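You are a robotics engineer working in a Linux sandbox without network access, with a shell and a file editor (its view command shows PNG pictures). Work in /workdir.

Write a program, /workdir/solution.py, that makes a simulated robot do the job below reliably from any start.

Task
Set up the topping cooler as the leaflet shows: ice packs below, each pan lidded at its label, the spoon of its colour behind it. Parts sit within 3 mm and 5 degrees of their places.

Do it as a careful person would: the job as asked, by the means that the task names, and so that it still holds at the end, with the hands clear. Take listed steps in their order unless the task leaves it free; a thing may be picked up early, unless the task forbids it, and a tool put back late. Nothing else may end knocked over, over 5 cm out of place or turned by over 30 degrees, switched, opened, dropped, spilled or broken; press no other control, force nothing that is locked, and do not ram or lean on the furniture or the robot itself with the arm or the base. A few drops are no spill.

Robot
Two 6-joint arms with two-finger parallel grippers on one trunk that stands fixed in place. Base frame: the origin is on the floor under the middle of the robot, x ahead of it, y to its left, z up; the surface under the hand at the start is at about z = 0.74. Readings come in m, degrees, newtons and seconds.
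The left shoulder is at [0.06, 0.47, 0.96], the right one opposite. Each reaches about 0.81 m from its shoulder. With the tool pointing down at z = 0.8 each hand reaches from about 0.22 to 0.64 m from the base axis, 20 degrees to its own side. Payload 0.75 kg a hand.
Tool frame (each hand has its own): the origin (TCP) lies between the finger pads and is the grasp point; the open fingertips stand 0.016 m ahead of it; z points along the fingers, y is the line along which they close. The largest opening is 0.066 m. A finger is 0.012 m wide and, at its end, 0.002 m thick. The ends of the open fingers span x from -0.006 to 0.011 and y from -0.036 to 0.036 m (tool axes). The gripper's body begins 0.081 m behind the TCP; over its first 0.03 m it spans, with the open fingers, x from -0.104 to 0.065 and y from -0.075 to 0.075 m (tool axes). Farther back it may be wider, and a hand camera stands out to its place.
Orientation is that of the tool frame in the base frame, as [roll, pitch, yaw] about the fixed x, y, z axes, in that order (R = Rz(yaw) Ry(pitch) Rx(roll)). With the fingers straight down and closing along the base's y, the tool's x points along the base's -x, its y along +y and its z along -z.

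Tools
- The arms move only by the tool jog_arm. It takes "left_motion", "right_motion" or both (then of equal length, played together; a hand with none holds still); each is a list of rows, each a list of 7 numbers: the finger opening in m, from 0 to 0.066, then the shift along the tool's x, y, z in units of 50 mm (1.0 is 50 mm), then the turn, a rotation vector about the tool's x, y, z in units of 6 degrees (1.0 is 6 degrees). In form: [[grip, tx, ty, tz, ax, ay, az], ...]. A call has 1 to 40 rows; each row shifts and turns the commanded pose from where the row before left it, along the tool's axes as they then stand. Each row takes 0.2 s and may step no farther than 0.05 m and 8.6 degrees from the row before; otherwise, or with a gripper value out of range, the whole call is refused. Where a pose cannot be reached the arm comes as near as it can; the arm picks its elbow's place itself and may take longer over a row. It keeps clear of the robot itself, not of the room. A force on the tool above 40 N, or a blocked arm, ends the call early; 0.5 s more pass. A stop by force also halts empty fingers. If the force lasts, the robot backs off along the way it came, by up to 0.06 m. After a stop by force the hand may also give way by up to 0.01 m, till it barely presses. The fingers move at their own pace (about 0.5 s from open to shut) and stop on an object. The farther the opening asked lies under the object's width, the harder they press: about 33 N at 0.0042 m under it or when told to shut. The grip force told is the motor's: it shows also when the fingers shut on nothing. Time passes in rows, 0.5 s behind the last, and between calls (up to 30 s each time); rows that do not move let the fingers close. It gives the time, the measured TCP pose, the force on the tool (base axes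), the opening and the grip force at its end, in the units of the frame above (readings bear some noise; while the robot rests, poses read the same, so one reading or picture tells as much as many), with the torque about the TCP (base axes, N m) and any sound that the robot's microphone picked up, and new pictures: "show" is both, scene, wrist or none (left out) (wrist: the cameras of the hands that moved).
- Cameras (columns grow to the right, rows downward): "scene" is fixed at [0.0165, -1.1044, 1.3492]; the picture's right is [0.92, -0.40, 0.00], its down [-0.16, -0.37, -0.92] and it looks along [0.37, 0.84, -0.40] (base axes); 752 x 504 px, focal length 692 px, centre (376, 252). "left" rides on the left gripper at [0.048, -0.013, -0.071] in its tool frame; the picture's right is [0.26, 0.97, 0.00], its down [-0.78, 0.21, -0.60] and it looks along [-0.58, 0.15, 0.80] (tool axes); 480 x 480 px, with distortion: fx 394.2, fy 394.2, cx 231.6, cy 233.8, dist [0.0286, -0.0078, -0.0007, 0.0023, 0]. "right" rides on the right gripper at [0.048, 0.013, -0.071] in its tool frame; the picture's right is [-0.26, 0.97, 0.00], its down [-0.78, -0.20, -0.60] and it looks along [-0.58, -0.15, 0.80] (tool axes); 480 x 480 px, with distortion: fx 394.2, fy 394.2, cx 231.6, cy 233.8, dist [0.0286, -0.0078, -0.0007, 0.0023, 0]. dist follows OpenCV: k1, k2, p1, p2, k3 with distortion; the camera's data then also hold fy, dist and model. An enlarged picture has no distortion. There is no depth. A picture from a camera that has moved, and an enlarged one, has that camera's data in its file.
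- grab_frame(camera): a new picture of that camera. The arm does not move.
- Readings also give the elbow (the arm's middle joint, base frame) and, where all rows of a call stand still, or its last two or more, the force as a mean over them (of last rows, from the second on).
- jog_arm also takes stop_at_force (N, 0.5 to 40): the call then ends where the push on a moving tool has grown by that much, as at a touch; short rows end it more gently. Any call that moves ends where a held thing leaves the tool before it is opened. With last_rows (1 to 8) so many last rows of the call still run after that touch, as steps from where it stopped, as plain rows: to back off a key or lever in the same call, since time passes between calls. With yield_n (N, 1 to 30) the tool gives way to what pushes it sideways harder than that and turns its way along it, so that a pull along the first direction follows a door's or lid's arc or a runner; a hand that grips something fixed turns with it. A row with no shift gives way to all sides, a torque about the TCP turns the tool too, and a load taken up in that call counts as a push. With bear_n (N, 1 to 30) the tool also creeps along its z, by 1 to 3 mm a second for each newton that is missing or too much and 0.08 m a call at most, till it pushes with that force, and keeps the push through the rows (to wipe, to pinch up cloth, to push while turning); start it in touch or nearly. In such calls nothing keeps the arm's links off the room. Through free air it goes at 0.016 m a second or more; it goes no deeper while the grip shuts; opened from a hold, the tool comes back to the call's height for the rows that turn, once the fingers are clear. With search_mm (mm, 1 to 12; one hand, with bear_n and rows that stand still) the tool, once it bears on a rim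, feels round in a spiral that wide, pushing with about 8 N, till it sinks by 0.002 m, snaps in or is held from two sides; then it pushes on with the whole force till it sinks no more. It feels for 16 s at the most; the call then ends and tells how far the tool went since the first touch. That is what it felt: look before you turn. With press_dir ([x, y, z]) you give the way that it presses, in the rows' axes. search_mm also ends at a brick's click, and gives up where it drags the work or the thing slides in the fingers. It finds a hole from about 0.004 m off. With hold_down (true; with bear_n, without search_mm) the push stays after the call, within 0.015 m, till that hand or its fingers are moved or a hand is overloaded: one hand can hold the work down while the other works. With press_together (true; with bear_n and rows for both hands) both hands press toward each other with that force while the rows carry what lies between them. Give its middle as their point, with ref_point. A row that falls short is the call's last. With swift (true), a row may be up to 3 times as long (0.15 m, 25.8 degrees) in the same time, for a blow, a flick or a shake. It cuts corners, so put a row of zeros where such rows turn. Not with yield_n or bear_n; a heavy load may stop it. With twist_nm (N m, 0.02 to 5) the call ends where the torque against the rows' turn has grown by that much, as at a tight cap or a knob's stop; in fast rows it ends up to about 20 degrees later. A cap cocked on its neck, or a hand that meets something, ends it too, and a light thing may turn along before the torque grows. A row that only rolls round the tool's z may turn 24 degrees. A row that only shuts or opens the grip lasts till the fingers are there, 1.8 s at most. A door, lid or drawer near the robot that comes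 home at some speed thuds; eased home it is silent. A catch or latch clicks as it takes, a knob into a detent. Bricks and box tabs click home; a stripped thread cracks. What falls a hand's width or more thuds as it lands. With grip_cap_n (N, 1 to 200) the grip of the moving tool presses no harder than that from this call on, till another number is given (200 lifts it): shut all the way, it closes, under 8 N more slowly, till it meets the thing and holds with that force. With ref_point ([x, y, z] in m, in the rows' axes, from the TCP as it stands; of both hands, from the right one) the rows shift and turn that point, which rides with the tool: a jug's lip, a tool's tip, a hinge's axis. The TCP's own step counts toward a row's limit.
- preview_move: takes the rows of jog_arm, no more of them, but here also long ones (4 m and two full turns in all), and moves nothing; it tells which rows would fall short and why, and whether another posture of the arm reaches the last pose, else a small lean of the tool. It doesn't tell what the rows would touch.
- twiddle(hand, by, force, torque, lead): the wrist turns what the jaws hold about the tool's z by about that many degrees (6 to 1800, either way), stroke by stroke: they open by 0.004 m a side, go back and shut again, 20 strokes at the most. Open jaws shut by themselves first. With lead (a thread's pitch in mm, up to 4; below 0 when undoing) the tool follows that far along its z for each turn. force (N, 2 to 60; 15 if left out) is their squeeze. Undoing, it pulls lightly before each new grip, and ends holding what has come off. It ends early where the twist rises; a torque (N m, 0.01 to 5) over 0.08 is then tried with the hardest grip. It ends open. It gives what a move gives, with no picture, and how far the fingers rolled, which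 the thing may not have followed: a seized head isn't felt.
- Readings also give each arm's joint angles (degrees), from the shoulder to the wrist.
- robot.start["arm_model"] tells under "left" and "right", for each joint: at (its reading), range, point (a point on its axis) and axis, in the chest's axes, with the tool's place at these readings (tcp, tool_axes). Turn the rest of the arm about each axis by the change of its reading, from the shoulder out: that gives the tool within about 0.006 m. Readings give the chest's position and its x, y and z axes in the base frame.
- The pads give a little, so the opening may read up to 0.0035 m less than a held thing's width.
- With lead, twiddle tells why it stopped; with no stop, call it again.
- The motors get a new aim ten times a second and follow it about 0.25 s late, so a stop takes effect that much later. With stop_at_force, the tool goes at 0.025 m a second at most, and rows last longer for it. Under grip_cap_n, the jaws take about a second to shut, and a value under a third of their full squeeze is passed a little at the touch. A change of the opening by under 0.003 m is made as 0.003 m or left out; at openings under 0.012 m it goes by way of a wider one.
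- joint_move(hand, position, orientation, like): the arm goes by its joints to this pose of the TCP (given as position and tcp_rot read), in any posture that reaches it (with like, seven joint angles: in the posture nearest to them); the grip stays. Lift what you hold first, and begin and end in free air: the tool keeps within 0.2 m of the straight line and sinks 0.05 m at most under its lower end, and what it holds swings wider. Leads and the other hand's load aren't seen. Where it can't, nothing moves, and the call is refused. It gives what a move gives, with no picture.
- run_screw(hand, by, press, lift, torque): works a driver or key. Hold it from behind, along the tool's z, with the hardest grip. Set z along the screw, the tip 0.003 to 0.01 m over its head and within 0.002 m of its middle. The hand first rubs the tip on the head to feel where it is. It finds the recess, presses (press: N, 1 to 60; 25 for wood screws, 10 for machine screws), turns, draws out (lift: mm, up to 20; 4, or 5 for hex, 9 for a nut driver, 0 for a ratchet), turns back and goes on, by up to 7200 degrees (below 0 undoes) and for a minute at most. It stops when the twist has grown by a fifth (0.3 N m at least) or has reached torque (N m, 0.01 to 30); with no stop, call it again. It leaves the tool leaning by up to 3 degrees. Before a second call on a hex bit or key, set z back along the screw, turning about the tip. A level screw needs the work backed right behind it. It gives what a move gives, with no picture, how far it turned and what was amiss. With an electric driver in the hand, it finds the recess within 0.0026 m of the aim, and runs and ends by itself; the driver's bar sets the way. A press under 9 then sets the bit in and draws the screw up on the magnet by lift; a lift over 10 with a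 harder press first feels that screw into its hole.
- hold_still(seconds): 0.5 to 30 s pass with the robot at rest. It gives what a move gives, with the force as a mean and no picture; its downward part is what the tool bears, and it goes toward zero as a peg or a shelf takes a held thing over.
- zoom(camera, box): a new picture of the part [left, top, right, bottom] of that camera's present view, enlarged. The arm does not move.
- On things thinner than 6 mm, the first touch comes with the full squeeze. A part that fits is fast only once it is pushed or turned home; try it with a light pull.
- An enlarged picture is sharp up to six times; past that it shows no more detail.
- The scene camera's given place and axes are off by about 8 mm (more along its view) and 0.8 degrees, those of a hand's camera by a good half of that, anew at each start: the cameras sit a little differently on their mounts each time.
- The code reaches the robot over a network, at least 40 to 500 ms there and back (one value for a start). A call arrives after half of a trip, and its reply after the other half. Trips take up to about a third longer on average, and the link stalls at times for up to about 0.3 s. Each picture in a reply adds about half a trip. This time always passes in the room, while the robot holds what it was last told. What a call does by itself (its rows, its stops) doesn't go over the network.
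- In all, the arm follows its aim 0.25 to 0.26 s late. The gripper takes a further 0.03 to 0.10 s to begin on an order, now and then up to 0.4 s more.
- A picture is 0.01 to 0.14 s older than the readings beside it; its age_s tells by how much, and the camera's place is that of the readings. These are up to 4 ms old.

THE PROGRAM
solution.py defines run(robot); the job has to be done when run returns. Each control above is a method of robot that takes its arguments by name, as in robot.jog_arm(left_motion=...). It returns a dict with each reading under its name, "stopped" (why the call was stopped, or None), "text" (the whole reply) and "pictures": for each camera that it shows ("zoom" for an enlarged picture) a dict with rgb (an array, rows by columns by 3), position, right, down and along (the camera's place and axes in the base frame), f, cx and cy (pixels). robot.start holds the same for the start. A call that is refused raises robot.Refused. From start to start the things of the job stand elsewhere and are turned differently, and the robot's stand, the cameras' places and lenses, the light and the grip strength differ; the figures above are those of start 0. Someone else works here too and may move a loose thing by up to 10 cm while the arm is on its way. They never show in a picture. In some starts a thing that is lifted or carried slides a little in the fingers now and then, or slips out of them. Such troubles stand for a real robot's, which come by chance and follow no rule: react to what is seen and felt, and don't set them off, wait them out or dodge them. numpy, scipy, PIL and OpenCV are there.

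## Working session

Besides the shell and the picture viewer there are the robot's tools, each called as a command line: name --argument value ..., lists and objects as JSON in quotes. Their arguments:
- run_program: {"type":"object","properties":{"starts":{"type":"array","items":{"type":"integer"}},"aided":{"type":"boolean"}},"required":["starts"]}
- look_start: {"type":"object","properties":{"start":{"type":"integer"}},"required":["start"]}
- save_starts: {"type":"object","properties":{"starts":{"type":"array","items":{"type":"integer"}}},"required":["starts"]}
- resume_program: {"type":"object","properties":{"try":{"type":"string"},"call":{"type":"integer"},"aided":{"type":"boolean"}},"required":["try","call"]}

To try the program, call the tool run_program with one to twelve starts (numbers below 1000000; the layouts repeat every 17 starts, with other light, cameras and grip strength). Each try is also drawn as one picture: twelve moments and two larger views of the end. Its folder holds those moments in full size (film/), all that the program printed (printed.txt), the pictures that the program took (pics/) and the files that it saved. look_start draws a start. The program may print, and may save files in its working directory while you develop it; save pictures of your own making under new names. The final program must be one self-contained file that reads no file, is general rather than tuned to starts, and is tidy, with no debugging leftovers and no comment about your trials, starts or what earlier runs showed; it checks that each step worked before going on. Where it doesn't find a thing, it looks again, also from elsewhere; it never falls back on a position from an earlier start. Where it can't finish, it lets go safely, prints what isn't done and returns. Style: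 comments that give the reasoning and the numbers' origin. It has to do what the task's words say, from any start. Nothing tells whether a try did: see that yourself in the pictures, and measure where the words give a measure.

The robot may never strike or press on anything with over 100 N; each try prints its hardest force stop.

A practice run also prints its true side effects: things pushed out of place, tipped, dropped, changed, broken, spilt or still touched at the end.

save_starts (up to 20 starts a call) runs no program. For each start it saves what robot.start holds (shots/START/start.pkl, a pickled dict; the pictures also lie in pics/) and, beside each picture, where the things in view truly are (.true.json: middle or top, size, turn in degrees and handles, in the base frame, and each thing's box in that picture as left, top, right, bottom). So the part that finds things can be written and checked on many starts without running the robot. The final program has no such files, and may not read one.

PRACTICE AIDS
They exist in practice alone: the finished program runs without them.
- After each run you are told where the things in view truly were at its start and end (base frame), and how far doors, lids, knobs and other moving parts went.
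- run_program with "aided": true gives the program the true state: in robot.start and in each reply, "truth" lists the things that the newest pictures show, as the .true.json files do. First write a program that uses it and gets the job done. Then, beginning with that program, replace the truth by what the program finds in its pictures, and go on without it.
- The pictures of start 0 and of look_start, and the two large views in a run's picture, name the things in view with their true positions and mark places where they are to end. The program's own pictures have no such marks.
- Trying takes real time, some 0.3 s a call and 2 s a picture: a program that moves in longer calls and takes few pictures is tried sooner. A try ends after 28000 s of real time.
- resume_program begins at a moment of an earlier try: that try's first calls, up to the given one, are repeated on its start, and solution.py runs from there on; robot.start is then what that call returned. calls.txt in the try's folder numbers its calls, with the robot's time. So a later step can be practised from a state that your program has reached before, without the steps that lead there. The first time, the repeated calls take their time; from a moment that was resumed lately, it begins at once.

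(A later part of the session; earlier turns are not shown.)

```bash
cd /workdir; cat src/p5_arm.py src/p6_world.py
```

```text
# ---------------------------------------------------------------------------- one arm

Reading = namedtuple('Reading', 'joints opening')


class Arm:
    """Kinematics, body and control of one arm.

    Joints: waist, shoulder, elbow, forearm roll, wrist pitch, wrist roll.  'Read' angles are what
    the motors tell; true angles add an offset that is fixed for a start and a small sway that
    changes as the arm moves.
    """

    UPPER, FORE, HAND = np.array([0.05955, 0, 0.3]), 0.3, 0.2       # link lengths of the arm model
    # The joints' ranges less a reserve for their lag.  The elbow is straight at 11 degrees; under
    # 30 the height of the hand can no longer be controlled to a few mm.
    LOW = np.array([-170, -98, 30, -170, -100, -170]) * DEG
    HIGH = np.array([170, 68.5, 170, 170, 122, 170]) * DEG
    OFFSET = np.array([0.7, 0.8, 0.8, 3.5, 3.5, 4.0]) * DEG
    SWAY = np.array([0.06, 0.08, 0.1, 0.17, 0.17, 0.17]) * DEG
    FINE = np.array([0.03, 0.04, 0.06, 0.1, 0.1, 0.15]) * DEG       # worth 0.3 mm at the part

    def __init__(self, robot, belief, name):
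        self.robot, self.belief, self.name = robot, belief, name
        self.side = 1 if name == 'left' else -1
        self.shoulder = np.array([0.06, 0.47 * self.side, 0.96])
        self.offset = belief.new(np.zeros(6), self.OFFSET)
        self.sway = belief.new(np.zeros(6), self.SWAY)
        self.joints, self.skins = None, {}
        self.sense, self.bias, self.fix = np.zeros((3, 6))
        self.note(robot.start)
        # The camera's given place on the hand, and its true one, which is off most along the view.
        self.given_mount = inv(self.read_pose(robot.start)) @ camera_pose(robot.start['pictures'][name])
        self.mount = belief.new(self.given_mount, sigmas(np.array([3, 3, 6]), 0.45))
        self.command, self.synced = self.fk(self.joints), False
        self.grip, self.load = OPEN, None

    # ---- geometry

    def frames(self, q):
        """Poses of the upper arm, the forearm and the tool."""
        upper = pose(self.shoulder, rot_z(q[0]) @ rot_y(q[1]))
        fore = upper @ pose(self.UPPER, rot_y(q[2]))
        R = fore[:3, :3] @ rot_z(q[3]) @ rot_y(q[4]) @ rot_z(q[5])
        return upper, fore, pose(fore[:3, 3] + fore[:3, 2] * self.FORE + R[:, 2] * self.HAND, R)

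    def fk(self, q):
        return self.frames(q)[2]

    def wrist(self, T):
        """The wrist's place, from the shoulder."""
        return T[:3, 3] - self.HAND * T[:3, 2] - self.shoulder

    def ik(self, T, bend):
        """Joint angles with the wrist bent down (1) or up (-1); None beyond the reach."""
        w, upper = self.wrist(T), np.linalg.norm(self.UPPER)
        d = np.linalg.norm(w)
        if not 0.05 < d < upper + self.FORE - 1e-4:
            return None
        waist, rise = np.arctan2(w[1], w[0]), np.arcsin(w[2] / d)
        at_shoulder = np.arccos((upper ** 2 + d * d - self.FORE ** 2) / (2 * upper * d))
        at_wrist = np.arccos((self.FORE ** 2 + d * d - upper ** 2) / (2 * self.FORE * d))
        shoulder = np.arctan2(self.UPPER[2], self.UPPER[0]) - rise - at_shoulder
        forearm = np.pi / 2 - rise + at_wrist
        M = (rot_z(waist) @ rot_y(forearm)).T @ T[:3, :3]
        return np.array([waist, shoulder, forearm - shoulder, np.arctan2(bend * M[1, 2], bend * M[0, 2]),
                         bend * np.arccos(np.clip(M[2, 2], -1, 1)), np.arctan2(bend * M[2, 1], -bend * M[2, 0])])

    def allowed(self, q, excess=0.0):
        read = q - self.offset.value
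        return bool((read > self.LOW - excess).all() and (read < self.HIGH + excess).all())

    def reach(self, T, bend):
        """Joint angles for working at T, or None.  A nearly straight wrist makes the rolls whirl."""
        q = self.ik(T, bend)
        return q if q is not None and self.allowed(q) and abs(q[4] - self.offset.value[4]) > 14 * DEG else None

    def finger_blocks(self, opening):
        blocks = [[[[finger_point(side, opening, depth, across, outer) for depth in span] for across in (-1, 1)]
                   for outer in (False, True)] for side in (-1, 1) for span in ((0, 14), (14, 46), (46, 70))]
        return list(np.array(blocks) * MM)

    def hand_blocks(self, opening):
        """Fingers, their carriages, the rail and its plate, the camera, the motor, the bracket
        opposite the camera, and the wrist."""
        half, y = opening / MM / 2, -13 * self.side
        boxes = [((-24, half + 4, -76), (28, half + 23, -46)), ((-24, -half - 23, -76), (28, -half - 4, -46)),
                 ((-16, -76, -101), (24, 76, -76)), ((-30, -76, -102), (36, 76, -96)),
                 ((24, y - 13, -97), (67, y + 13, -69)), ((-30, -36, -150), (36, 36, -102)),
                 ((-108, -23, -145), (-30, 23, -99)), ((-30, -36, -225), (30, 36, -150))]
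        return self.finger_blocks(opening) + [corners(*box) * MM for box in boxes]

    UPPER_BLOCK = corners((-40, -45, -30), (75, 45, 330)) * MM
    FORE_BLOCK = corners((-33, -38, -30), (33, 38, 310)) * MM
    FORE_SKIN = skin(FORE_BLOCK, 22 * MM)

    def blocks(self, q, opening):
        upper, fore, tool = self.frames(q)
        return ([apply(tool, b) for b in self.hand_blocks(opening)]
                + [apply(fore, self.FORE_BLOCK), apply(upper, self.UPPER_BLOCK)])

    def body(self, q, opening):
        """Points on hand and forearm, and the margin that each needs: none at the fingertips,
        whose place is known best, and up to 5 mm farther back."""
        key = round(opening / MM)
        if key not in self.skins:
            spacing = [8] * 6 + [14] * 6 + [20] * 2
            points = np.concatenate([skin(b, s * MM) for b, s in zip(self.hand_blocks(key * MM), spacing)])
            margin = np.r_[np.clip((4 * MM - points[:, 2]) * 0.05, 0, 5 * MM), np.full(len(self.FORE_SKIN), 5 * MM)]
            self.skins[key] = points, margin
        points, margin = self.skins[key]
        _, fore, tool = self.frames(q)
        return np.r_[apply(tool, points), apply(fore, self.FORE_SKIN)], margin

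    # ---- readings

    def read_pose(self, reply):
        R = Rotation.from_euler('xyz', reply[self.name + '_tcp_rot'], degrees=True).as_matrix()
        return pose(reply[self.name + '_position'], R)

    def note(self, reply):
        mirror = np.array([-self.side, 1, 1, -self.side, 1, -self.side])
        rough = np.array(reply[self.name + '_joint angles'])[[0, 1, 3, 4, 5, 6]] * mirror * DEG
        joints = self.refined(self.read_pose(reply), rough) + self.fix
        if self.joints is not None:
            self.unsettle(np.exp(-np.linalg.norm(joints - self.joints) / (40 * DEG)))
        self.joints, self.opening = joints, reply[self.name + '_gripper_width']

    def note_picture(self, picture):
        """A picture's pose differs from the readings by a fraction of a mm.  Things are measured
        from the pictures, so the readings are brought in line with the latest."""
        joints = self.refined(camera_pose(picture) @ inv(self.given_mount), self.joints)
        self.fix = np.clip(self.fix + joints - self.joints, -0.3 * DEG, 0.3 * DEG)
        self.joints = joints

    def refined(self, T, rough):
        """The joint readings come in steps of 0.1 degree, a mm at the tool; the pose is finer."""
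        fine = self.ik(T, np.sign(rough[4]))
        return fine if fine is not None and np.abs(fine - rough).max() < 2.5 * DEG else rough

    def unsettle(self, keep):
        self.sway.value = self.sway.value * keep
        self.belief.forget(self.sway, self.SWAY * np.sqrt(1 - keep ** 2), keep=keep)

    def true_joints(self, read=None):
        return (self.joints if read is None else read) + self.offset.value + self.sway.value

    def tool(self, read=None):
        return self.fk(self.true_joints(read))

    def pose(self, readings=None):
        return self.tool(readings and readings[self.name].joints)

    def unknowns(self):
        return [self.offset, self.sway]

    def bend(self):
        return 1 if self.true_joints()[4] >= 0 else -1

    # ---- control

    def lag(self, q):
        """How far each joint's command must lead the joint.

        A joint sticks within a band that widens and sinks with the weight it carries, so the
        lead depends on the way it turns.  What this misses is learnt as bias.
        """
        _, fore, tool = self.frames(q)
        out = rot_z(q[0])[:, 0]
        elbow, wrist = (fore[:3, 3] - self.shoulder) @ out, self.wrist(tool) @ out
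        hand = 0.063 * tool[:3, 2] @ out
        weight = np.array([0, 0.75 * elbow + 1.05 * wrist + hand, 1.05 * (wrist - elbow) + hand, 0, 0, 0])   # kg m
        band = np.array([0.27, 0, 0, 0.17, 0.12, 0.4]) + np.array([0, 1.17, 1.3, 0, 0, 0]) * np.abs(weight)
        return (self.sense * band - 1.88 * weight) * DEG + self.bias

    def rows_to(self, aim):
        """Rows from the present command to a new one, within a row's limits of 0.05 m and 8.6 degrees."""
        step = between(self.command, aim)
        n = int(max(np.linalg.norm(step[:3]) / 0.045, np.linalg.norm(step[3:]) / (8 * DEG))) + 1
        self.command = aim
        return [[self.grip, *(rot(step[3:] * k / n).T @ step[:3] / n / 0.05), *(step[3:] / n / (6 * DEG))]
                for k in range(n)]

    def rows_along(self, path):
        error, turning_point, rows = self.offset.value + self.sway.value, self.true_joints(), []
        for q in path:
            turned = np.abs(q - turning_point) > self.FINE
            self.sense = np.where(turned, np.sign(q - turning_point), self.sense)
            turning_point = np.where(turned, q, turning_point)
            rows += self.rows_to(self.fk(q - error + self.lag(q)))
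        return rows

    def learn(self, goal, gain):
        """Correct the lead by a share of what is missing at the goal."""
        missing = np.clip(goal - self.true_joints(), -1.5 * DEG, 1.5 * DEG)
        self.bias = np.clip(self.bias + gain * missing, -3 * DEG, 3 * DEG)

    def marks(self):
        """The points, in tool axes, whose places count: the load's corners, else the fingertips."""
        if self.load:
            return apply(self.load.estimate.value, self.load.shape.corners)
        return np.array([[0, -self.opening / 2, 16 * MM], [0, self.opening / 2, 16 * MM]])

    def miss(self, T, q):
        """For each mark, the way from posture q to the tool pose T.  Height counts half, as the
        parts' play is sideways."""
        return (apply(T, self.marks()) - apply(self.fk(q), self.marks())) * (1, 1, 0.5)

    def corrected(self, T):
        """The posture that brings the marks to T with little turning.  Each turn brings new scatter,
        so one that moves the marks by under 20 mm a radian is not worth making."""
        q = self.true_joints()
        miss = self.miss(T, q)
        J = np.array([(miss - self.miss(T, q + d)).ravel() / 1e-5 for d in np.eye(6) * 1e-5])
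        return q + np.linalg.solve(J @ J.T + len(miss) * 0.02 ** 2 * np.eye(6), J @ miss.ravel())


# ---------------------------------------------------------------------------- the robot in its room

# The share of a thing's edges that has to be borne out; chance gives about 0.15, a true fit over 0.4.
SUPPORT = {'cooler': 0.3, 'leaflet': 0.25, 'frame': 0.35, 'stand': 0.35, 'lid': 0.3, 'ice pack': 0.27,
           'pan': 0.28, 'spoon': 0.3}


class Thing:
    """A thing whose pose is estimated relative to its holder: an arm, another thing, or none."""

    def __init__(self, kind, colour, estimate):
        self.kind, self.colour, self.estimate = kind, colour, estimate
        self.shape, self.holder = SHAPES[kind], None
        self.name = f'{colour} {kind}' if colour else kind

    def pose(self, readings=None):
        return self.holder.pose(readings) @ self.estimate.value if self.holder else self.estimate.value

    def unknowns(self):
        return [self.estimate] + (self.holder.unknowns() if self.holder else [])

    def in_hand(self):
        return isinstance(self.holder, Arm)


class World:
    """Both arms, the three cameras and the things: looking, clearance and moving."""

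    # The arms' pedestals, and the space between them that the robot keeps its hands out of.
    FIXED = np.array([[[-0.08, y - 0.1, 0.7], [0.17, y + 0.1, 0.9]] for y in (-0.47, 0.47)]
                     + [[[-0.2, -0.8, 0.7], [0.195, 0.8, 0.85]]])

    def __init__(self, robot):
        self.robot, self.belief = robot, Belief()
        self.arms = {name: Arm(robot, self.belief, name) for name in ('left', 'right')}
        self.scene_picture = robot.start['pictures']['scene']
        self.scene = self.belief.new(camera_pose(self.scene_picture), sigmas(np.array([8, 8, 14]), 0.8))
        self.things = []
        self.counter_colour = dict.fromkeys(('scene', 'left', 'right'), np.log([170.0, 155, 130]))
        self.ceiling = 0.91     # till the things are found, all under this height counts as taken

    def other(self, arm):
        return self.arms['right' if arm.name == 'left' else 'left']

    def add(self, kind, colour, T, sigma):
        self.things.append(Thing(kind, colour, self.belief.new(T, sigma)))
        return self.things[-1]

    def hand_over(self, thing, holder, doubt, T=None):
        """Give a thing, where it is or at T, to a new holder."""
        T = thing.pose() if T is None else T
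        if thing.in_hand():
            thing.holder.load = None
        thing.holder, thing.estimate.value = holder, inv(holder.pose()) @ T if holder else T
        if thing.in_hand():
            holder.load = thing
        self.belief.forget(thing.estimate, doubt)

    # ---- looking

    def readings(self):
        return {name: Reading(arm.joints, arm.opening) for name, arm in self.arms.items()}

    def camera(self, name, readings=None):
        if name == 'scene':
            return self.scene.value
        arm = self.arms[name]
        return arm.pose(readings) @ arm.mount.value

    def picture(self, camera, centre=None, width=None):
        """A new picture; with centre and width, of that part of the room, enlarged."""
        lens = self.robot.start['pictures'][camera]
        full, reply = np.array(lens['rgb'].shape[1::-1]), None
        if centre is not None:
            p = apply(inv(self.camera(camera)), centre)
            half = full / 2 * max(lens['f'] * width / max(p[2], 0.02) / full[1], 1 / 6)
            if half[1] < 0.42 * full[1]:
                middle = np.clip(p[:2] / p[2] * lens['f'] + (lens['cx'], lens['cy']), half, full - half)
                reply = self.robot.zoom(camera=camera, box=[int(v) for v in (*(middle - half), *(middle + half))])
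        picture = reply['pictures']['zoom'] if reply else self.robot.grab_frame(camera=camera)['pictures'][camera]
        if camera in self.arms:
            self.arms[camera].note_picture(picture)
        return View(picture, camera, self.readings())

    def robot_depth(self, view):
        """For each pixel, how far away the robot's own body blocks the view."""
        if view.depth is not None:
            return view.depth
        back = inv(self.camera(view.camera, view.readings))
        depth = np.full(view.size[::-1], 9.0, np.float32)
        for name, arm in self.arms.items():
            joints, opening = view.readings[name]
            if name == view.camera:
                blocks = [apply(arm.tool(joints), b) for b in arm.finger_blocks(opening)]
            else:
                blocks = arm.blocks(arm.true_joints(joints), opening)
                blocks.append(corners(*self.FIXED[int(arm.side > 0)]))
            for block in blocks:
                points = apply(back, block).reshape(8, 3)
                if points[:, 2].min() < 0.01 < points[:, 2].max():
                    points = apply(back, skin(block, 10 * MM))
                points = points[points[:, 2] > 0.01]
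                if len(points) > 2:
                    hull = cv2.convexHull(np.clip(view.project(points), -9000, 9000).astype(np.int32))
                    layer = np.full_like(depth, 9.0)
                    cv2.fillConvexPoly(layer, hull, float(points[:, 2].min()))
                    np.minimum(depth, layer, out=depth)
        view.depth = cv2.erode(depth, np.ones((13, 13), np.uint8))
        return view.depth

    def visibility(self, view, thing=None):
        """A test for points (in the camera's axes): are they clear of the robot and the other things?"""
        depth, camera = self.robot_depth(view), self.camera(view.camera, view.readings)
        others = [(t.shape.boxes, inv(t.pose(view.readings)) @ camera) for t in self.things
                  if t is not thing and t.kind != 'leaflet']

        def visible(points):
            pixel = np.clip(view.project(points), 0, view.size - 1).astype(int)
            free = depth[pixel[:, 1], pixel[:, 0]] > points[:, 2]
            # Things rest on each other, so a sight line starts 3 mm in front of its point.
            start = points - unit(points) * 3 * MM
            for boxes, T in others:
                free &= ~behind_boxes(apply(T, start), T[:3, 3], boxes, 0.3 * MM)
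            return free
        return visible

    def relation(self, view, thing):
        """The thing's pose in the camera as a function, and the unknowns it depends on."""
        arm = self.arms.get(view.camera)
        unknowns = thing.unknowns() + ([arm.offset, arm.sway, arm.mount] if arm else [self.scene])
        return (lambda: inv(self.camera(view.camera, view.readings)) @ thing.pose(view.readings),
                list(dict.fromkeys(unknowns)))

    def take_in(self, view, thing, fit):
        self.belief.fuse(*self.relation(view, thing), fit.pose, fit.information)

    def fit(self, view, thing, learn=False):
        """Fit a thing where it is expected; with learn, a fit that holds goes into the estimate."""
        expected, cov = self.belief.expect(*self.relation(view, thing))
        fit = fit_edges(thing.shape, view, expected, cov, self.visibility(view, thing))
        if learn and fit and fit.support > SUPPORT[thing.kind]:
            self.take_in(view, thing, fit)
        return fit

    # ---- clearance

    def obstacles(self, ignore=(), extra=()):
        """(shape, inverse pose) of the things that stand about; extra adds (shape, pose) pairs."""
        standing = [(t.shape, t.pose()) for t in self.things if not t.in_hand() and t not in ignore]
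        return [(shape, inv(T)) for shape, T in [*standing, *extra]]

    def distances(self, points, obstacles, limit=0.04, floor=True):
        """Each point's distance from the obstacles and (with floor) the counter, up to the limit."""
        gap = np.minimum(points[:, 2] - (self.ceiling if floor else 0), limit)
        for shape, back in obstacles:
            local = points @ back[:3, :3].T + back[:3, 3]
            near = (np.abs(local - shape.middle) < shape.bounds[1] - shape.middle + limit).all(1)
            if near.any():
                gap[near] = np.minimum(gap[near], box_distance(local[near], shape.boxes))
        near = points[:, 0] < self.FIXED[:, 1, 0].max() + limit
        gap[near] = np.minimum(gap[near], box_distance(points[near], self.FIXED))
        return gap

    def keep_off(self, arm, postures=None):
        """A search tree of an arm's body, now or in those postures, for the other arm to keep off."""
        postures = [arm.true_joints()] if postures is None else postures
        points = [arm.body(q, OPEN)[0][::3] for q in postures]
        if arm.load:
            points += [apply(arm.fk(q) @ arm.load.estimate.value, arm.load.shape.skin) for q in postures]
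        return cKDTree(np.concatenate(points))

    def room(self, arm, q, obstacles, neighbour):
        """Free room round an arm and its load.  Between the arms 20 mm count as none."""
        points, margin = arm.body(q, arm.opening)
        if arm.load:
            carried = apply(arm.fk(q) @ arm.load.estimate.value, arm.load.shape.skin)
            points, margin = np.r_[points, carried], np.r_[margin, np.zeros(len(carried))]
        apart = neighbour.query(points[::3], distance_upper_bound=0.07)[0].min() - 0.02
        return min((self.distances(points, obstacles) - margin).min(), apart)

    # ---- moving

    def jog(self, arm, rows):
        """Play rows.  A stop drops the command, which then has to be set anew in free air."""
        for first in range(0, len(rows), 40):
            motion = [[float(v) for v in row] for row in rows[first:first + 40]]
            reply = self.robot.jog_arm(**{arm.name + '_motion': motion})
            why = reply['stopped'] or next((reply[key] for key in reply if 'out of reach' in key), None)
            if why:
                reply = self.robot.hold_still(seconds=1)    # time for the fingers to shut if they are empty
            for each in self.arms.values():
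                each.note(reply)
            if why:
                arm.command, arm.synced = arm.fk(arm.joints), False
            if arm.load and arm.opening < 4 * MM:       # the thinnest grip is 10 mm
                dropped = arm.load
                self.hand_over(dropped, None, sigmas(1, 1))
                raise Lost(dropped, 'has slipped out of the fingers')
            if why:
                raise Trouble(f'the {arm.name} arm was stopped ({why})')

    def follow(self, arm, path):
        """Go through joint postures, one a row, and rest for a row at the last."""
        self.jog(arm, arm.rows_along([*path, path[-1]]))

    def slide(self, arm, T, step=0.01):
        """Move the tool straight to a pose close by."""
        q = arm.ik(T, arm.bend())
        path = None if q is None else self.line(arm, arm.true_joints(), q, step)
        if path is None:
            raise Trouble(f'the {arm.name} arm is at the end of its reach')
        self.follow(arm, path)
        return q

    def settle(self, arm, T, tolerance, tries=8):
        """Move to a pose close by, and correct till fingertips or load are that close to it."""
        def miss():
            return np.linalg.norm(arm.miss(T, arm.true_joints()), axis=1).max()

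        if miss() > 5 * MM:
            arm.learn(self.slide(arm, T), 0.4)
        trace = [round(miss() / MM, 1)]
        for k in range(tries):
            if miss() < tolerance:
                break
            goal, arm.sense = arm.corrected(T), np.zeros(6)
            self.follow(arm, [goal])
            arm.learn(goal, 0.4 / (1 + k / 4))      # what is left after some tries is mostly scatter
            trace.append(round(miss() / MM, 1))
        log('      settle', np.array(trace), (arm.bias / DEG).round(1))
        return miss()

    def set_fingers(self, arm, opening):
        arm.grip = float(np.clip(opening, 0, OPEN))
        self.jog(arm, arm.rows_to(arm.command) * 2)

    def synchronise(self, arm):
        """Rows are relative to a command that is never told; a joint move sets it to a known one."""
        aim = arm.fk(arm.joints + arm.lag(arm.true_joints()) - arm.bias)
        turn = Rotation.from_matrix(aim[:3, :3]).as_euler('xyz', degrees=True)
        try:
            reply = self.robot.joint_move(hand=arm.name, position=aim[:3, 3].tolist(), orientation=turn.tolist())
        except self.robot.Refused:
            return
        arm.note(reply)
        arm.command, arm.synced, arm.bias = aim, True, np.zeros(6)

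    @staticmethod
    def glide(arm, q0, q1, step=0.02):
        """Postures from q0 to q1, all joints turning evenly."""
        far = np.linalg.norm(arm.fk(q0)[:3, 3] - arm.fk(q1)[:3, 3])
        n = int(max(far / step, np.linalg.norm(q1 - q0) / (6 * DEG))) + 1
        return list(np.linspace(q0, q1, n + 1)[1:])

    @staticmethod
    def line(arm, q0, q1, step=0.02):
        """Postures from q0 to q1 with the wrist on a straight line and the hand turning evenly,
        so that a level load stays level; None if the joints cannot do that."""
        A, B = arm.fk(q0), arm.fk(q1)
        turn = rotvec(B[:3, :3] @ A[:3, :3].T)
        w0, w1 = arm.wrist(A), arm.wrist(B)
        for way in (turn, turn - 2 * np.pi * unit(turn)):
            far = max(np.linalg.norm(w1 - w0), np.linalg.norm(B[:3, 3] - A[:3, 3]))
            n = int(max(far / step, np.linalg.norm(way) / (5 * DEG), np.abs(q1 - q0).max() / (5 * DEG))) + 1
            path = [q0]
            for t in np.arange(1, n + 1) / n:
                R = rot(way * t) @ A[:3, :3]
                q = arm.ik(pose(arm.shoulder + w0 + (w1 - w0) * t + arm.HAND * R[:, 2], R), np.sign(q0[4]))
                if q is None or np.abs(q - path[-1]).max() > 25 * DEG or not arm.allowed(q, 3 * DEG):
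                    break
                path.append(q)
            else:
                if np.abs(path[-1] - q1).max() < DEG:
                    return path[1:]
        return None

    def route(self, arm, goal, start=None, obstacles=None):
        """A clear path to a posture: the lowest of straight, up and over, or round by the front."""
        start = arm.true_joints() if start is None else start
        obstacles = self.obstacles() if obstacles is None else obstacles
        neighbour = self.keep_off(self.other(arm))
        ends = [(arm.fk(q), self.room(arm, q, obstacles, neighbour)) for q in (start, goal)]

        def clear(q):
            # The arm strays by up to 15 mm on the way; near the ends it is slow and may be closer.
            here = arm.fk(q)[:3, 3]
            needed = min(0.018, *[gap - 1.5 * MM + 0.12 * np.linalg.norm(here - T[:3, 3]) for T, gap in ends])
            return self.room(arm, q, obstacles, neighbour) > needed

        def raised(q, height, back):
            T = arm.fk(q)
            w = arm.wrist(T) + UP * max(height - T[2, 3], 0)
            level = np.linalg.norm(w[:2])
            fits = np.sqrt(max(max(0.585, np.linalg.norm(arm.wrist(T))) ** 2 - w[2] ** 2, 0.01))
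            w[:2] *= max(min(level - back, fits), min(level, 0.25)) / level
            return arm.ik(shifted(T, w - arm.wrist(T)), np.sign(q[4]))

        low, high = sorted(T[2, 3] for T, _ in ends)
        heights = [high + h for h in (0, 0.025, 0.05, 0.08, 0.12, 0.17, 0.24)]
        options = sorted(itertools.product([low] + heights, (0, 0.07, 0.15, 0.25), (0, 0.07, 0.15, 0.25)),
                         key=lambda o: 3 * o[0] + o[1] + o[2])

        def join(a, b):
            path = self.line(arm, a, b) if arm.load else None
            return path if path or (arm.load and arm.load.kind == 'pan') else self.glide(arm, a, b)

        for height, back0, back1 in options:
            stops = [start, raised(start, height, 0), raised(start, height, back0),
                     raised(goal, height, back1), raised(goal, height, 0), goal]
            if any(q is None or not arm.allowed(q, 3 * DEG) for q in stops[1:-1]):
                continue
            legs = [join(a, b) for a, b in zip(stops, stops[1:]) if np.abs(a - b).max() > 0.01 * DEG]
            if any(leg is None for leg in legs):
                continue
            path = [q for leg in legs for q in leg + leg[-1:]] or [goal]    # a pause keeps a corner sharp
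            if all(clear(q) for k in (0, 2, 1, 3) for q in path[k::4]):
                return path
        return None

    def try_travel(self, arm, goal):
        path = self.route(arm, goal)
        if path is not None:
            self.follow(arm, path)
            log('      travel', arm.name, len(path), (goal / DEG).round(), ((goal - arm.true_joints()) / DEG).round(2))
            if np.abs(arm.true_joints() - goal).max() > 8 * DEG:
                raise Trouble(f'the {arm.name} arm came to another posture than planned')
            arm.learn(goal, np.array([0.7, 0.7, 0.7, 0.4, 0.4, 0.5]))      # the wrist joints mostly scatter
        return path is not None

    def travel(self, arm, goal):
        if not self.try_travel(arm, goal):
            raise Trouble(f'no clear way for the {arm.name} arm')

    def home(self, arm):
        """Park an arm high at its own side, where it neither hides nor hinders anything."""
        parked = arm.ik(pose((0.3, 0.44 * arm.side, 1.15), lean(0, 10 * DEG)), 1)
        if np.abs(parked - arm.true_joints()).max() > 10 * DEG:
            self.travel(arm, parked)
        if not arm.synced:
            self.synchronise(arm)

    @staticmethod
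    def aim(arm, target, heading, tilt, distance):
        """The tool pose from which the hand camera sees the target between the fingers."""
        R, mount = lean(heading, tilt), arm.mount.value
        sight = R @ mount[:3, :3] @ unit((0, -0.1, 1))
        return pose(np.asarray(target) - sight * distance - R @ mount[:3, 3], R)
```

```bash
cd /workdir; cat src/p7_search.py src/p8_plan.py
```

```text
# ---------------------------------------------------------------------------- finding things

COLOURS = ('red', 'blue', 'brown')
LYING = pose((-65 * MM, 0, 5 * MM), rot_y(np.pi / 2))       # a spoon on its back, from its spot on the counter
# For each kind: its colour class (None: its own colour) and the mean height of what has that colour, mm.
LOOKS = {'cooler': ('dark', 36), 'leaflet': ('pale', 3), 'frame': ('pale', 10), 'stand': ('pale', 30),
         'lid': ('pale', 9), 'ice pack': ('cyan', 12), 'pan': (None, 48), 'spoon': (None, 6)}
CELL = 3 * MM
MAP = np.stack(np.meshgrid(np.arange(0.19, 0.96, CELL), np.arange(-0.66, 0.66, CELL), [TABLE]), -1)[:, :, 0]


def colour_classes(world, view):
    """Masks of the picture's colours.  They are taken relative to the counter's beige, which
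    cancels exposure and colour cast; white and grey things are then 0.15 to 0.4 less warm."""
    if view.classes is None:
        spots = apply(inv(world.camera(view.camera, view.readings)), MAP[::3, ::3].reshape(-1, 3))
        seen = np.log(view.colours(view.project(spots)[None])[0] + 8)[view.inside(spots)]
        warm, red = seen[:, 0] - seen[:, 2], seen[:, 0] - seen[:, 1]
        beige = seen[(warm > 0.13) & (warm < 0.55) & (red < 0.75 * warm) & (seen.mean(1) > np.log(85))]
        if len(beige) > 60:
            world.counter_colour[view.camera] = np.median(beige, 0)
        r, g, b = np.moveaxis(np.log(np.maximum(view.image, 0) + 8) - world.counter_colour[view.camera], 2, 0)
        light, warm, red = (r + g + b) / 3, r - b, r - g
        grey = (warm < -0.13) & (warm > -0.43)
        cyan = (warm < -0.43) & (red < 0.5 * warm) & (light > -0.7)
        view.classes = {'bare': (np.abs(warm) < 0.11) & (np.abs(red) < 0.05) & (light > -0.7),
                        'pale': grey & (light > -0.5), 'dark': grey & (light < -0.25), 'cyan': cyan,
                        'blue': (warm < -0.43) & ~cyan, 'red': red > 0.45,
                        'brown': (red > 0.06) & (red < 0.45) & (light < -0.25)}
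    return view.classes


def colour_at(world, views, points, thing=None):
    """For each colour class, its share among the sightings of these points; None if there are few."""
    votes = []
    for view in views:
        p = apply(inv(world.camera(view.camera, view.readings)), points)
        p = p[view.inside(p)]
        u, v = view.project(p[world.visibility(view, thing)(p)]).round().astype(int).T
        votes.append([mask[v, u] for mask in colour_classes(world, view).values()])
    votes = np.concatenate(votes, 1)
    return dict(zip(views[0].classes, votes.mean(1))) if votes.shape[1] > len(points) / 4 else None


def colour_map(world, views, thing):
    """A plan of the counter: 1 where the thing's colour shows, -1 where another does, 0 where
    the robot or a known thing is in the way."""
    name, height = LOOKS[thing.kind]
    total, count = np.zeros((2, *MAP.shape[:2]), np.float32)
    for view in views:
        back = inv(world.camera(view.camera, view.readings))
        free = (world.robot_depth(view) > 8).astype(np.float32)
        for other in world.things:
            for box in other.shape.boxes if other is not thing else ():
                points = apply(back @ other.pose(view.readings), corners(*box)).reshape(8, 3)
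                if points[:, 2].min() > 0.01:
                    cv2.fillConvexPoly(free, cv2.convexHull(view.project(points).round().astype(np.int32)), 0)
        points = apply(back, MAP + UP * height * MM)
        pixel = view.project(points)
        # A view counts by how steeply it looks down, which is how true its plan is.
        weight = view.inside(points) * view.colours(pixel, free) * (unit(points) @ back[:3, 2]) ** 4
        total += weight * view.colours(pixel, colour_classes(world, view)[name or thing.colour] * np.float32(2) - 1)
        count += weight
    return total / np.maximum(count, 0.02)


def candidates(world, views, thing, count):
    """The poses on the counter at which the thing's footprint fits its colour best."""
    plan = colour_map(world, views, thing)
    rest = LYING if thing.kind == 'spoon' else np.eye(4)
    boxes = thing.shape.boxes
    if thing.kind == 'leaflet':     # only its foot lies in the counter's plane
        boxes = [np.array([boxes[0, 0], boxes[0, 1] * (-0.7, 1, 1)])]
    # The cooler and the leaflet face the robot; the parts but the spoons look the same from both ends.
    span = {'cooler': 40, 'leaflet': 40, 'spoon': 180}.get(thing.kind, 90)
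    yaws, half = np.arange(-span, span, 5) * DEG, int(thing.shape.size / 2 / CELL) + 7
    scores = []
    for yaw in yaws:
        inner = np.zeros((2 * half + 1, 2 * half + 1), np.float32)
        for box in boxes:
            outline = apply(pose(rotation=rot_z(yaw)) @ rest, corners(*box)).reshape(8, 3)[:, :2] / CELL + half
            cv2.fillConvexPoly(inner, cv2.convexHull((outline * 8).round().astype(np.int32)), 1, shift=3)
        ring = cv2.dilate(inner, cv2.getStructuringElement(cv2.MORPH_ELLIPSE, (11, 11))) - inner
        scores.append(cv2.filter2D(plan, -1, inner / inner.sum() - 0.7 * ring / ring.sum(),
                                   borderType=cv2.BORDER_CONSTANT))
    best, turn = np.max(scores, 0), np.argmax(scores, 0)
    found = []
    least = max(0.6, 0.7 * best.max())      # a perfect match gives 1.7, a plain area of the colour 0.3
    while len(found) < count and best.max() > least:
        cell = np.unravel_index(best.argmax(), best.shape)
        found.append((float(best[cell]), on_table(*MAP[cell][:2], yaws[turn[cell]]) @ rest))
        best[np.linalg.norm(MAP - MAP[cell], axis=2) < 0.045] = 0
    return found


def standing(mm, degrees):
    """The doubt about a thing that rests on the counter, whose height and level are known well."""
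    return sigmas(np.array([mm, mm, 1.2]), np.array([0.2, 0.2, degrees]))


def trespasses(world, thing):
    """Does the thing, as now estimated, lie deep inside another?  Then the fit has slid onto that one."""
    middle = apply(thing.pose(), thing.shape.boxes.mean(1))
    return any((box_distance(apply(back, middle), shape.boxes) < -1.5 * MM).mean() > 0.3
               for shape, back in world.obstacles([thing]))


def locate(world, views, thing, guesses):
    """Try (pose, doubt) guesses for a thing against the pictures' edges, and keep the best one.

    False, with nothing changed, if none is borne out.
    """
    before, best, outcome = world.belief.snapshot(), SUPPORT[thing.kind] + 0.05, None
    for T, doubt in guesses:
        thing.estimate.value = T
        # Doubts are given in level axes, also for a spoon that lies.
        world.belief.forget(thing.estimate, doubt, pose(rotation=T[:3, :3].T))
        fits = [(world.fit(view, thing), view) for view in views]
        fits = sorted([f for f in fits if f[0]], key=lambda f: -f[0].support * f[0].count)
        if fits:
            world.take_in(fits[0][1], thing, fits[0][0])
            # The other views are now judged strictly, against what the first one has found.
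            again = [fits[0][0]] + [world.fit(view, thing, learn=True) for _, view in fits[1:4]]
            counts, supports = np.array([(f.count, f.support) for f in again if f]).T
            score = counts @ supports / (counts.sum() + 5)
            log('   ', thing.name, T[:3, 3].round(3), round(score, 2), counts, supports.round(2))
            if score > best and not trespasses(world, thing):
                best, outcome = score, world.belief.snapshot()
        world.belief.restore(before)
    world.belief.restore(outcome or before)
    return outcome is not None


def search(world, views, thing):
    """Find a thing anywhere on the counter."""
    found = candidates(world, views, thing, 5 if thing.kind == 'stand' else 3)
    log('  ', thing.name, [round(score, 2) for score, _ in found])
    doubt = standing(15, 4) if thing.kind in ('cooler', 'leaflet') else standing(6, 5)
    return locate(world, views, thing, [(T, doubt) for _, T in found])


# ---------------------------------------------------------------------------- the first look round

# Places (m), headings and tilts (degrees) of the left hand that together show its half of the counter.
SURVEY = ((0.30, 0.38, 1.08, -5, -8), (0.47, 0.34, 1.03, -10, -8), (0.36, 0.16, 1.02, -25, -10),
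          (0.28, 0.18, 1.05, 5, -14))


def look_round(world, arm, shift=0.0):
    """Pictures of an arm's half of the counter; shift moves all viewpoints outward."""
    views = []
    for x, y, z, heading, tilt in SURVEY:
        turn = lean((heading + 200 * shift) * arm.side * DEG, tilt * DEG)
        q = arm.reach(pose((x - shift / 2, (y + shift) * arm.side, z), turn), 1)
        if q is not None and world.try_travel(arm, q):
            views.append(world.picture(arm.name))
    return views


def calibrate_mount(world, arm, views):
    """Find the camera's true place on the hand from the fingers' outlines.  In the mean of several
    pictures the room blurs away, also where it is as dark as the fingers."""
    mean = copy.copy(views[0])
    mean.image = np.mean([view.image for view in views], 0)
    relation = (lambda: inv(arm.mount.value)), [arm.mount]
    fit = fit_edges(draw_fingers(mean.readings[arm.name].opening), mean, *world.belief.expect(*relation),
                    lambda points: np.ones(len(points), bool))
    if fit is None or fit.support < 0.5:
        raise Trouble(f'the {arm.name} fingers do not show in their camera')
    world.belief.fuse(*relation, fit.pose, fit.information)


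def look_at_cooler(world, arm, cooler, count=6):
    """Pictures of the cooler from postures as unlike as can be, so that each joint's offset shows."""
    obstacles, neighbour = world.obstacles(), world.keep_off(world.other(arm))
    options = []
    for heading, tilt, distance in itertools.product(range(0, 360, 15), range(-60, 61, 10), (0.27, 0.34)):
        T = world.aim(arm, cooler.pose()[:3, 3] + UP * 0.05, heading * DEG, tilt * DEG, distance)
        q = arm.reach(T, 1)
        if (q is not None and (T @ arm.mount.value)[2, 2] < -0.5 and abs(q[3]) < 120 * DEG
                and abs(q[5]) < 150 * DEG and world.room(arm, q, obstacles, neighbour) > 0.02):
            options.append(q)
    chosen, views = [arm.true_joints()], []
    for _ in range(min(count, len(options))):
        chosen.append(max(options, key=lambda q: np.linalg.norm((q - chosen) * (2, 2, 2, 1, 1.5, 0.7), axis=1).min()))
    for q in sorted(chosen[1:], key=lambda q: q[5]):
        if world.try_travel(arm, q):
            views.append(world.picture(arm.name))
    return views


def calibrate_arms(world, cooler, views, ignorant):
    """Find the joints' offsets from all pictures of the cooler.

    A first fit, made with degrees of doubt, may settle on the wrong one of two close edges.  So
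    there are three rounds, each from the last one's result with less doubt, the best fits first.
    """
    unknowns = [cooler.estimate] + [arm.offset for arm in world.arms.values()]
    doubts = [standing(15, 3), Arm.OFFSET, Arm.OFFSET]
    for share in (1, 0.4, 0.2):
        values = [unknown.value for unknown in unknowns]
        world.belief.restore(ignorant)
        for unknown, value, doubt in zip(unknowns, values, doubts):
            unknown.value = value
            world.belief.forget(unknown, np.maximum(doubt * share, np.minimum(doubt, standing(2, 0.5))))
        cooler.estimate.value = on_table(*values[0][:2, 3], yaw_of(values[0]))
        for view in views:
            view.depth = None
        fits = [(world.fit(view, cooler), view) for view in views]
        supports = []
        for _, view in sorted([f for f in fits if f[0] and f[0].count > 100], key=lambda f: -f[0].support):
            for arm in world.arms.values():
                arm.unsettle(0)
            fit = world.fit(view, cooler, learn=True)
            supports.append(fit.support if fit else 0)
        log('  calibration', np.round(supports, 2), *[(arm.offset.value / DEG).round(2) for arm in world.arms.values()])
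    for arm in world.arms.values():
        arm.unsettle(0)
    if len(supports) < 6 or np.median(supports) < SUPPORT['cooler'] + 0.08:
        raise Trouble('the pictures of the cooler do not agree, so the arms cannot be calibrated')


# ---------------------------------------------------------------------------- planning

# tool: its pose in the thing's frame; width: of what it grips; opening: to come and go with.
Grip = namedtuple('Grip', 'tool width opening cost')
# A way to have the fingers on a thing that is at a pose.
Stance = namedtuple('Stance', 'cost arm grip thing joints')
HALF_TURN = pose(rotation=rot_z(np.pi))
SLACK = 8 * MM                  # how much the fingers open to let go
LOOK, NEAR = 0.055, 0.024       # heights over a grip for the first and the last look


def make_grips(x, y, z, heading, width, opening, cost=0.0, steepest=60, deeper=0):
    """Grips with the fingertips' lowest corner at (x, y, z) mm, in all tilts and from both ends."""
    grips = []
    for turn, tilt in itertools.product((0, 180), range(-steepest, steepest + 1, 10)):
        R = lean((heading + turn) * DEG, tilt * DEG)
        tip = np.array([x, y, z + 5 * abs(np.sin(tilt * DEG))]) + deeper * R[:, 2]      # the tips are 10 mm wide
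        grips.append(Grip(pose((tip - R @ (2.25, 0, 16)) * MM, R), width * MM, opening * MM, cost))
    return grips


def askew(grip):
    """A grip turned or rolled about the fingertips: the last resort, as the part then shifts in it."""
    tip, level = apply(grip.tool, (0, 0, 16 * MM)), np.cross(grip.tool[:3, 1], UP)
    for roll, yaw in itertools.product((0, 8, -8), (0, 12, -12, 24, -24)):
        turn = pose(tip + UP * abs(roll) * DEG * grip.opening / 2, rot_z(yaw * DEG) @ rot(level * roll * DEG))
        yield grip._replace(tool=turn @ pose(-tip) @ grip.tool, cost=grip.cost + abs(roll) / 3 + abs(yaw) / 6)


# Grips cost more the farther they are from a part's middle, as it may then turn in the fingers.
GRIPS = {
    # The tips stay 3 mm over the cooler's ribs.
    'ice pack': [g for x in range(-36, 37, 12) for g in make_grips(x, 0, 9, 0, 54, 66, (x / 20) ** 2)],
    # By a cross bar; an end bar or a rail serves only to fetch a frame that lies far away.
    'frame': [g for x in (-39.5, 39.5) for y in (-36, -24, -12, 0, 12, 24, 36)
              for g in make_grips(x, y, 3.5, 90, 28.2, 42, (y / 24) ** 2)]
             + [g for y in (-58.2, 58.2) for g in make_grips(0, y, 3.5, 0, 13.6, 30, 4)],
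    # By the collar, with the tips 8 mm over the frame.
    'pan': [g for x in (-14, 0, 14) for g in make_grips(x, 0, 42, 0, 58, 66, (x / 14) ** 2)],
    # By the knob's sides or ends.
    'lid': [g for x in (-6, 0, 6) for g in make_grips(x, 0, 13.5, 0, 14, 34, (x / 12) ** 2)]
           + make_grips(0, 0, 13.5, 90, 32, 50, 1.5),
    # By the handle's end, the tips ending just past its axis so that it can also be laid on the counter.
    # With the camera right over it, too little of it shows.
    'spoon': [g._replace(cost=g.cost + 4 * max(1 - abs(apply(g.tool, (0.048, 0, -0.071))[0]) / 0.04, 0))
              for z in (114, 102) for g in make_grips(0, 0, z, 0, 13.4, 36, (114 - z) / 12, 70, 1.5)],
}
# Heights over its seat, mm, at which a part is still free: for a look, and just over its guides.
ENTRY = {'ice pack': (66, 10), 'frame': (34, 17), 'pan': (52, 37), 'lid': (26, 9), 'spoon': (74, 60)}


def releases(kind, seat):
    """(pose, cost) at which a part may be let go so that it ends on its seat, cheapest first.

    Far seats are out of reach unless the hand is higher, or leans farther toward the robot, than
    a square grip allows.  So an ice pack may be set down on one edge or corner, and a spoon may be
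    turned a little in its slot and left to slide the last of the way.
    """
    found = [(seat, 0), (seat @ HALF_TURN, 0)]
    if kind == 'spoon':
        found = [(shifted(seat @ pose(rotation=rot_z(yaw * DEG) @ rot_y(2 * DEG)), UP * high * MM), high / 2 + abs(yaw))
                 for high in (0, 5, 10) for yaw in (0, 3, -3, 6, -6)]
    if kind == 'ice pack':
        found = []
        for roll, pitch in itertools.product((0, 4, -4, 8, -8), (0, 5, -5, 10, -10, 15, -15)):
            corner = pose(np.array([np.sign(pitch) * 48.5, -np.sign(roll) * 23, 4]) * MM)   # inside its rounding
            T = seat @ corner @ pose(rotation=rot((roll * DEG, 0, 0)) @ rot_y(pitch * DEG)) @ inv(corner)
            found += [(T @ turn, abs(roll) / 2 + abs(pitch) / 3) for turn in (np.eye(4), HALF_TURN)]
    return sorted(found, key=lambda f: f[1])


def strain(arm, q):
    """What speaks against a posture: a stretched arm is limp, a straight wrist unsteady, a joint
    near its end leaves no room to correct, and a camera that looks level sees little."""
    read = (q - arm.offset.value) / DEG
    spare = np.minimum(read - arm.LOW / DEG, arm.HIGH / DEG - read)
    T = arm.fk(q)
    return (max(55 - read[2], 0) ** 2 / 250 + max(30 - abs(read[4]), 0) ** 2 / 200
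            + (np.maximum(12 - spare[3:], 0) ** 2).sum() / 100 + 3 * (1 + T[2, 2])
            + 2 * (1 + (T @ arm.mount.value)[2, 2]) + 0.5 * (q[4] < 0))


class Planner:
    """Chooses hand, grip and, if no one grip serves for taking and placing, a spot in between."""

    def __init__(self, world, thing):
        self.world, self.thing = world, thing
        self.obstacles = world.obstacles([thing])
        self.rests = (LYING, LYING @ HALF_TURN) if thing.kind == 'spoon' else (np.eye(4),)
        self.grips = [(arm, grip) for arm in world.arms.values() for grip in GRIPS[thing.kind]]

    def stances(self, T, grips, rise, extra=0.0):
        """The reachable stances at a pose of the thing, cheapest first; clearance is not yet checked."""
        found = []
        for arm, grip in grips:
            tool = T @ grip.tool
            if tool[2, 2] > -0.3 or np.linalg.norm(arm.wrist(tool)) > 0.6:
                continue
            for bend in (1, -1):
                q = arm.reach(tool, bend)
                above = None if q is None else arm.reach(shifted(tool, UP * rise), bend)
                if above is not None and np.abs(above - q).max() < 60 * DEG:
                    found.append(Stance(extra + (strain(arm, q) + strain(arm, above)) / 2, arm, grip, T, q))
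        return sorted(found, key=lambda s: s.cost + s.grip.cost)

    def cleared(self, stance, taking):
        """The stance with the cost of narrow gaps added, or None if the hand would touch something."""
        grip = stance.grip
        points, margin = stance.arm.body(stance.joints, grip.opening if taking else min(grip.width + SLACK, OPEN))
        gap = self.world.distances(points, self.obstacles, 0.015)
        if self.thing.in_hand():
            gap += 2 * MM       # the margins were for the errors of taking, which are known by now
        else:                   # the open fingers are close to the thing itself by design
            gap = np.minimum(gap, self.world.distances(points, [(self.thing.shape, inv(stance.thing))]) + 1.5 * MM)
        gap -= margin
        tips, rest = gap[margin < 0.2 * MM].min(), gap[margin >= 0.2 * MM].min()
        if min(tips, rest) < 0.4 * MM:
            return None
        return stance._replace(cost=stance.cost + (max(2.5 * MM - tips, 0) + max(4 * MM - rest, 0)) / (2 * MM))

    def best(self, stances, taking, count=200):
        return list(itertools.islice(filter(None, (self.cleared(s, taking) for s in stances)), count))

    def pair(self, takes, gives):
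        """The cheapest (cost, take, give) with one hand and grip.  A pan must stay level between them."""
        pairs = [(a.cost + b.cost + a.grip.cost + np.abs(a.joints - b.joints).max() / 4, a, b)
                 for a in takes for b in gives if a.arm is b.arm and a.grip is b.grip]
        for cost, a, b in sorted(pairs, key=lambda p: p[0]):
            if self.thing.kind != 'pan' or self.world.line(a.arm, a.joints, b.joints):
                return cost, a, b
        return None

    def spots(self):
        """Free poses on the counter in front of the robot, with 20 mm all round."""
        for y, x in itertools.product((0, 0.06, -0.06, 0.12, -0.12, 0.2, -0.2, 0.3, -0.3, 0.4), (0.3, 0.35, 0.4, 0.46)):
            for yaw, rest in itertools.product(range(0, 360, 30), self.rests):
                T = on_table(x, y, yaw * DEG) @ rest
                points = apply(T, self.thing.shape.skin)
                # The counter's near edge is at x = 0.15 to 0.2.
                if points[:, 0].min() > 0.23 and self.world.distances(points, self.obstacles, floor=False).min() > 0.02:
                    yield T

    def plan(self, targets, impatience=0.0):
        """The next (take, give, final): straight to one of the (pose, cost) targets, or to a spot."""
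        entry = ENTRY[self.thing.kind][0] * MM
        takes, gives = self.best(self.stances(self.thing.pose(), self.grips, LOOK), True), []
        if not takes:
            grips = [(arm, turned) for arm, grip in self.grips for turned in askew(grip)]
            takes = self.best(self.stances(self.thing.pose(), grips, LOOK), True)
        for T, cost in targets:
            if cost < min([s.cost + s.grip.cost for s in gives], default=np.inf):
                gives += self.best(self.stances(T, self.grips, entry, cost), False)
        if not takes or not gives:
            raise Trouble(f"no hand can {'place' if takes else 'take'} the {self.thing.name}")
        direct = self.pair(takes, gives)
        bound, best = (direct[0] - 5 - impatience, (*direct[1:], True)) if direct else (np.inf, None)
        takes, gives = (self.varied(stances) for stances in (takes, gives))
        least = min([s.cost + s.grip.cost for s in gives], default=np.inf)
        floor = least + min([s.cost + s.grip.cost for s in takes], default=np.inf)
        for T in self.spots():
            if bound < floor + 2.5:     # no two legs can be much cheaper
                break
            first = self.leg(takes, T, False)
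            if first and first[0] + least < bound:
                # If no second leg exists, a spot near the middle at least brings the part within reach.
                second = self.leg(gives, T, True)
                cost = first[0] + (second[0] if second else 50 + 50 * abs(T[1, 3]))
                if cost < bound:
                    bound, best = cost, (*first[1:], False)
        if best is None:
            raise Trouble(f'there is no free spot to change the grip on the {self.thing.name}')
        log('  plan', self.thing.name, round(bound, 1), direct and round(direct[0], 1))
        return best

    def varied(self, stances):
        """The best few for each hand, of those whose grip also suits the thing at rest on the counter."""
        def steep(s):
            return min((rest @ s.grip.tool)[2, 2] for rest in self.rests)

        ranked = sorted([s for s in stances if steep(s) < -0.6], key=lambda s: s.cost + s.grip.cost + 3 * steep(s))
        return [s for name in ('left', 'right') for s in [s for s in ranked if s.arm.name == name][:10]]

    def leg(self, known, T, leaving):
        """The cheapest leg between one of the known stances and the thing at T."""
        grips = list({(s.arm.name, id(s.grip)): (s.arm, s.grip) for s in known}.values())
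        there = self.best(self.stances(T, grips, LOOK), leaving, 4)
        return self.pair(there, known) if leaving else self.pair(known, there)

    def revise(self, grip, targets, rise):
        """Stances, best first, to put the thing at one of the targets as it truly lies in the fingers."""
        arm = self.thing.holder
        held = [(arm, grip._replace(tool=inv(self.thing.estimate.value)))]
        found = [s for T, cost in targets for s in self.best(self.stances(T, held, rise, cost), False)]
        return sorted(found, key=lambda s: s.cost + np.abs(s.joints - arm.true_joints()).max() / 4)
```

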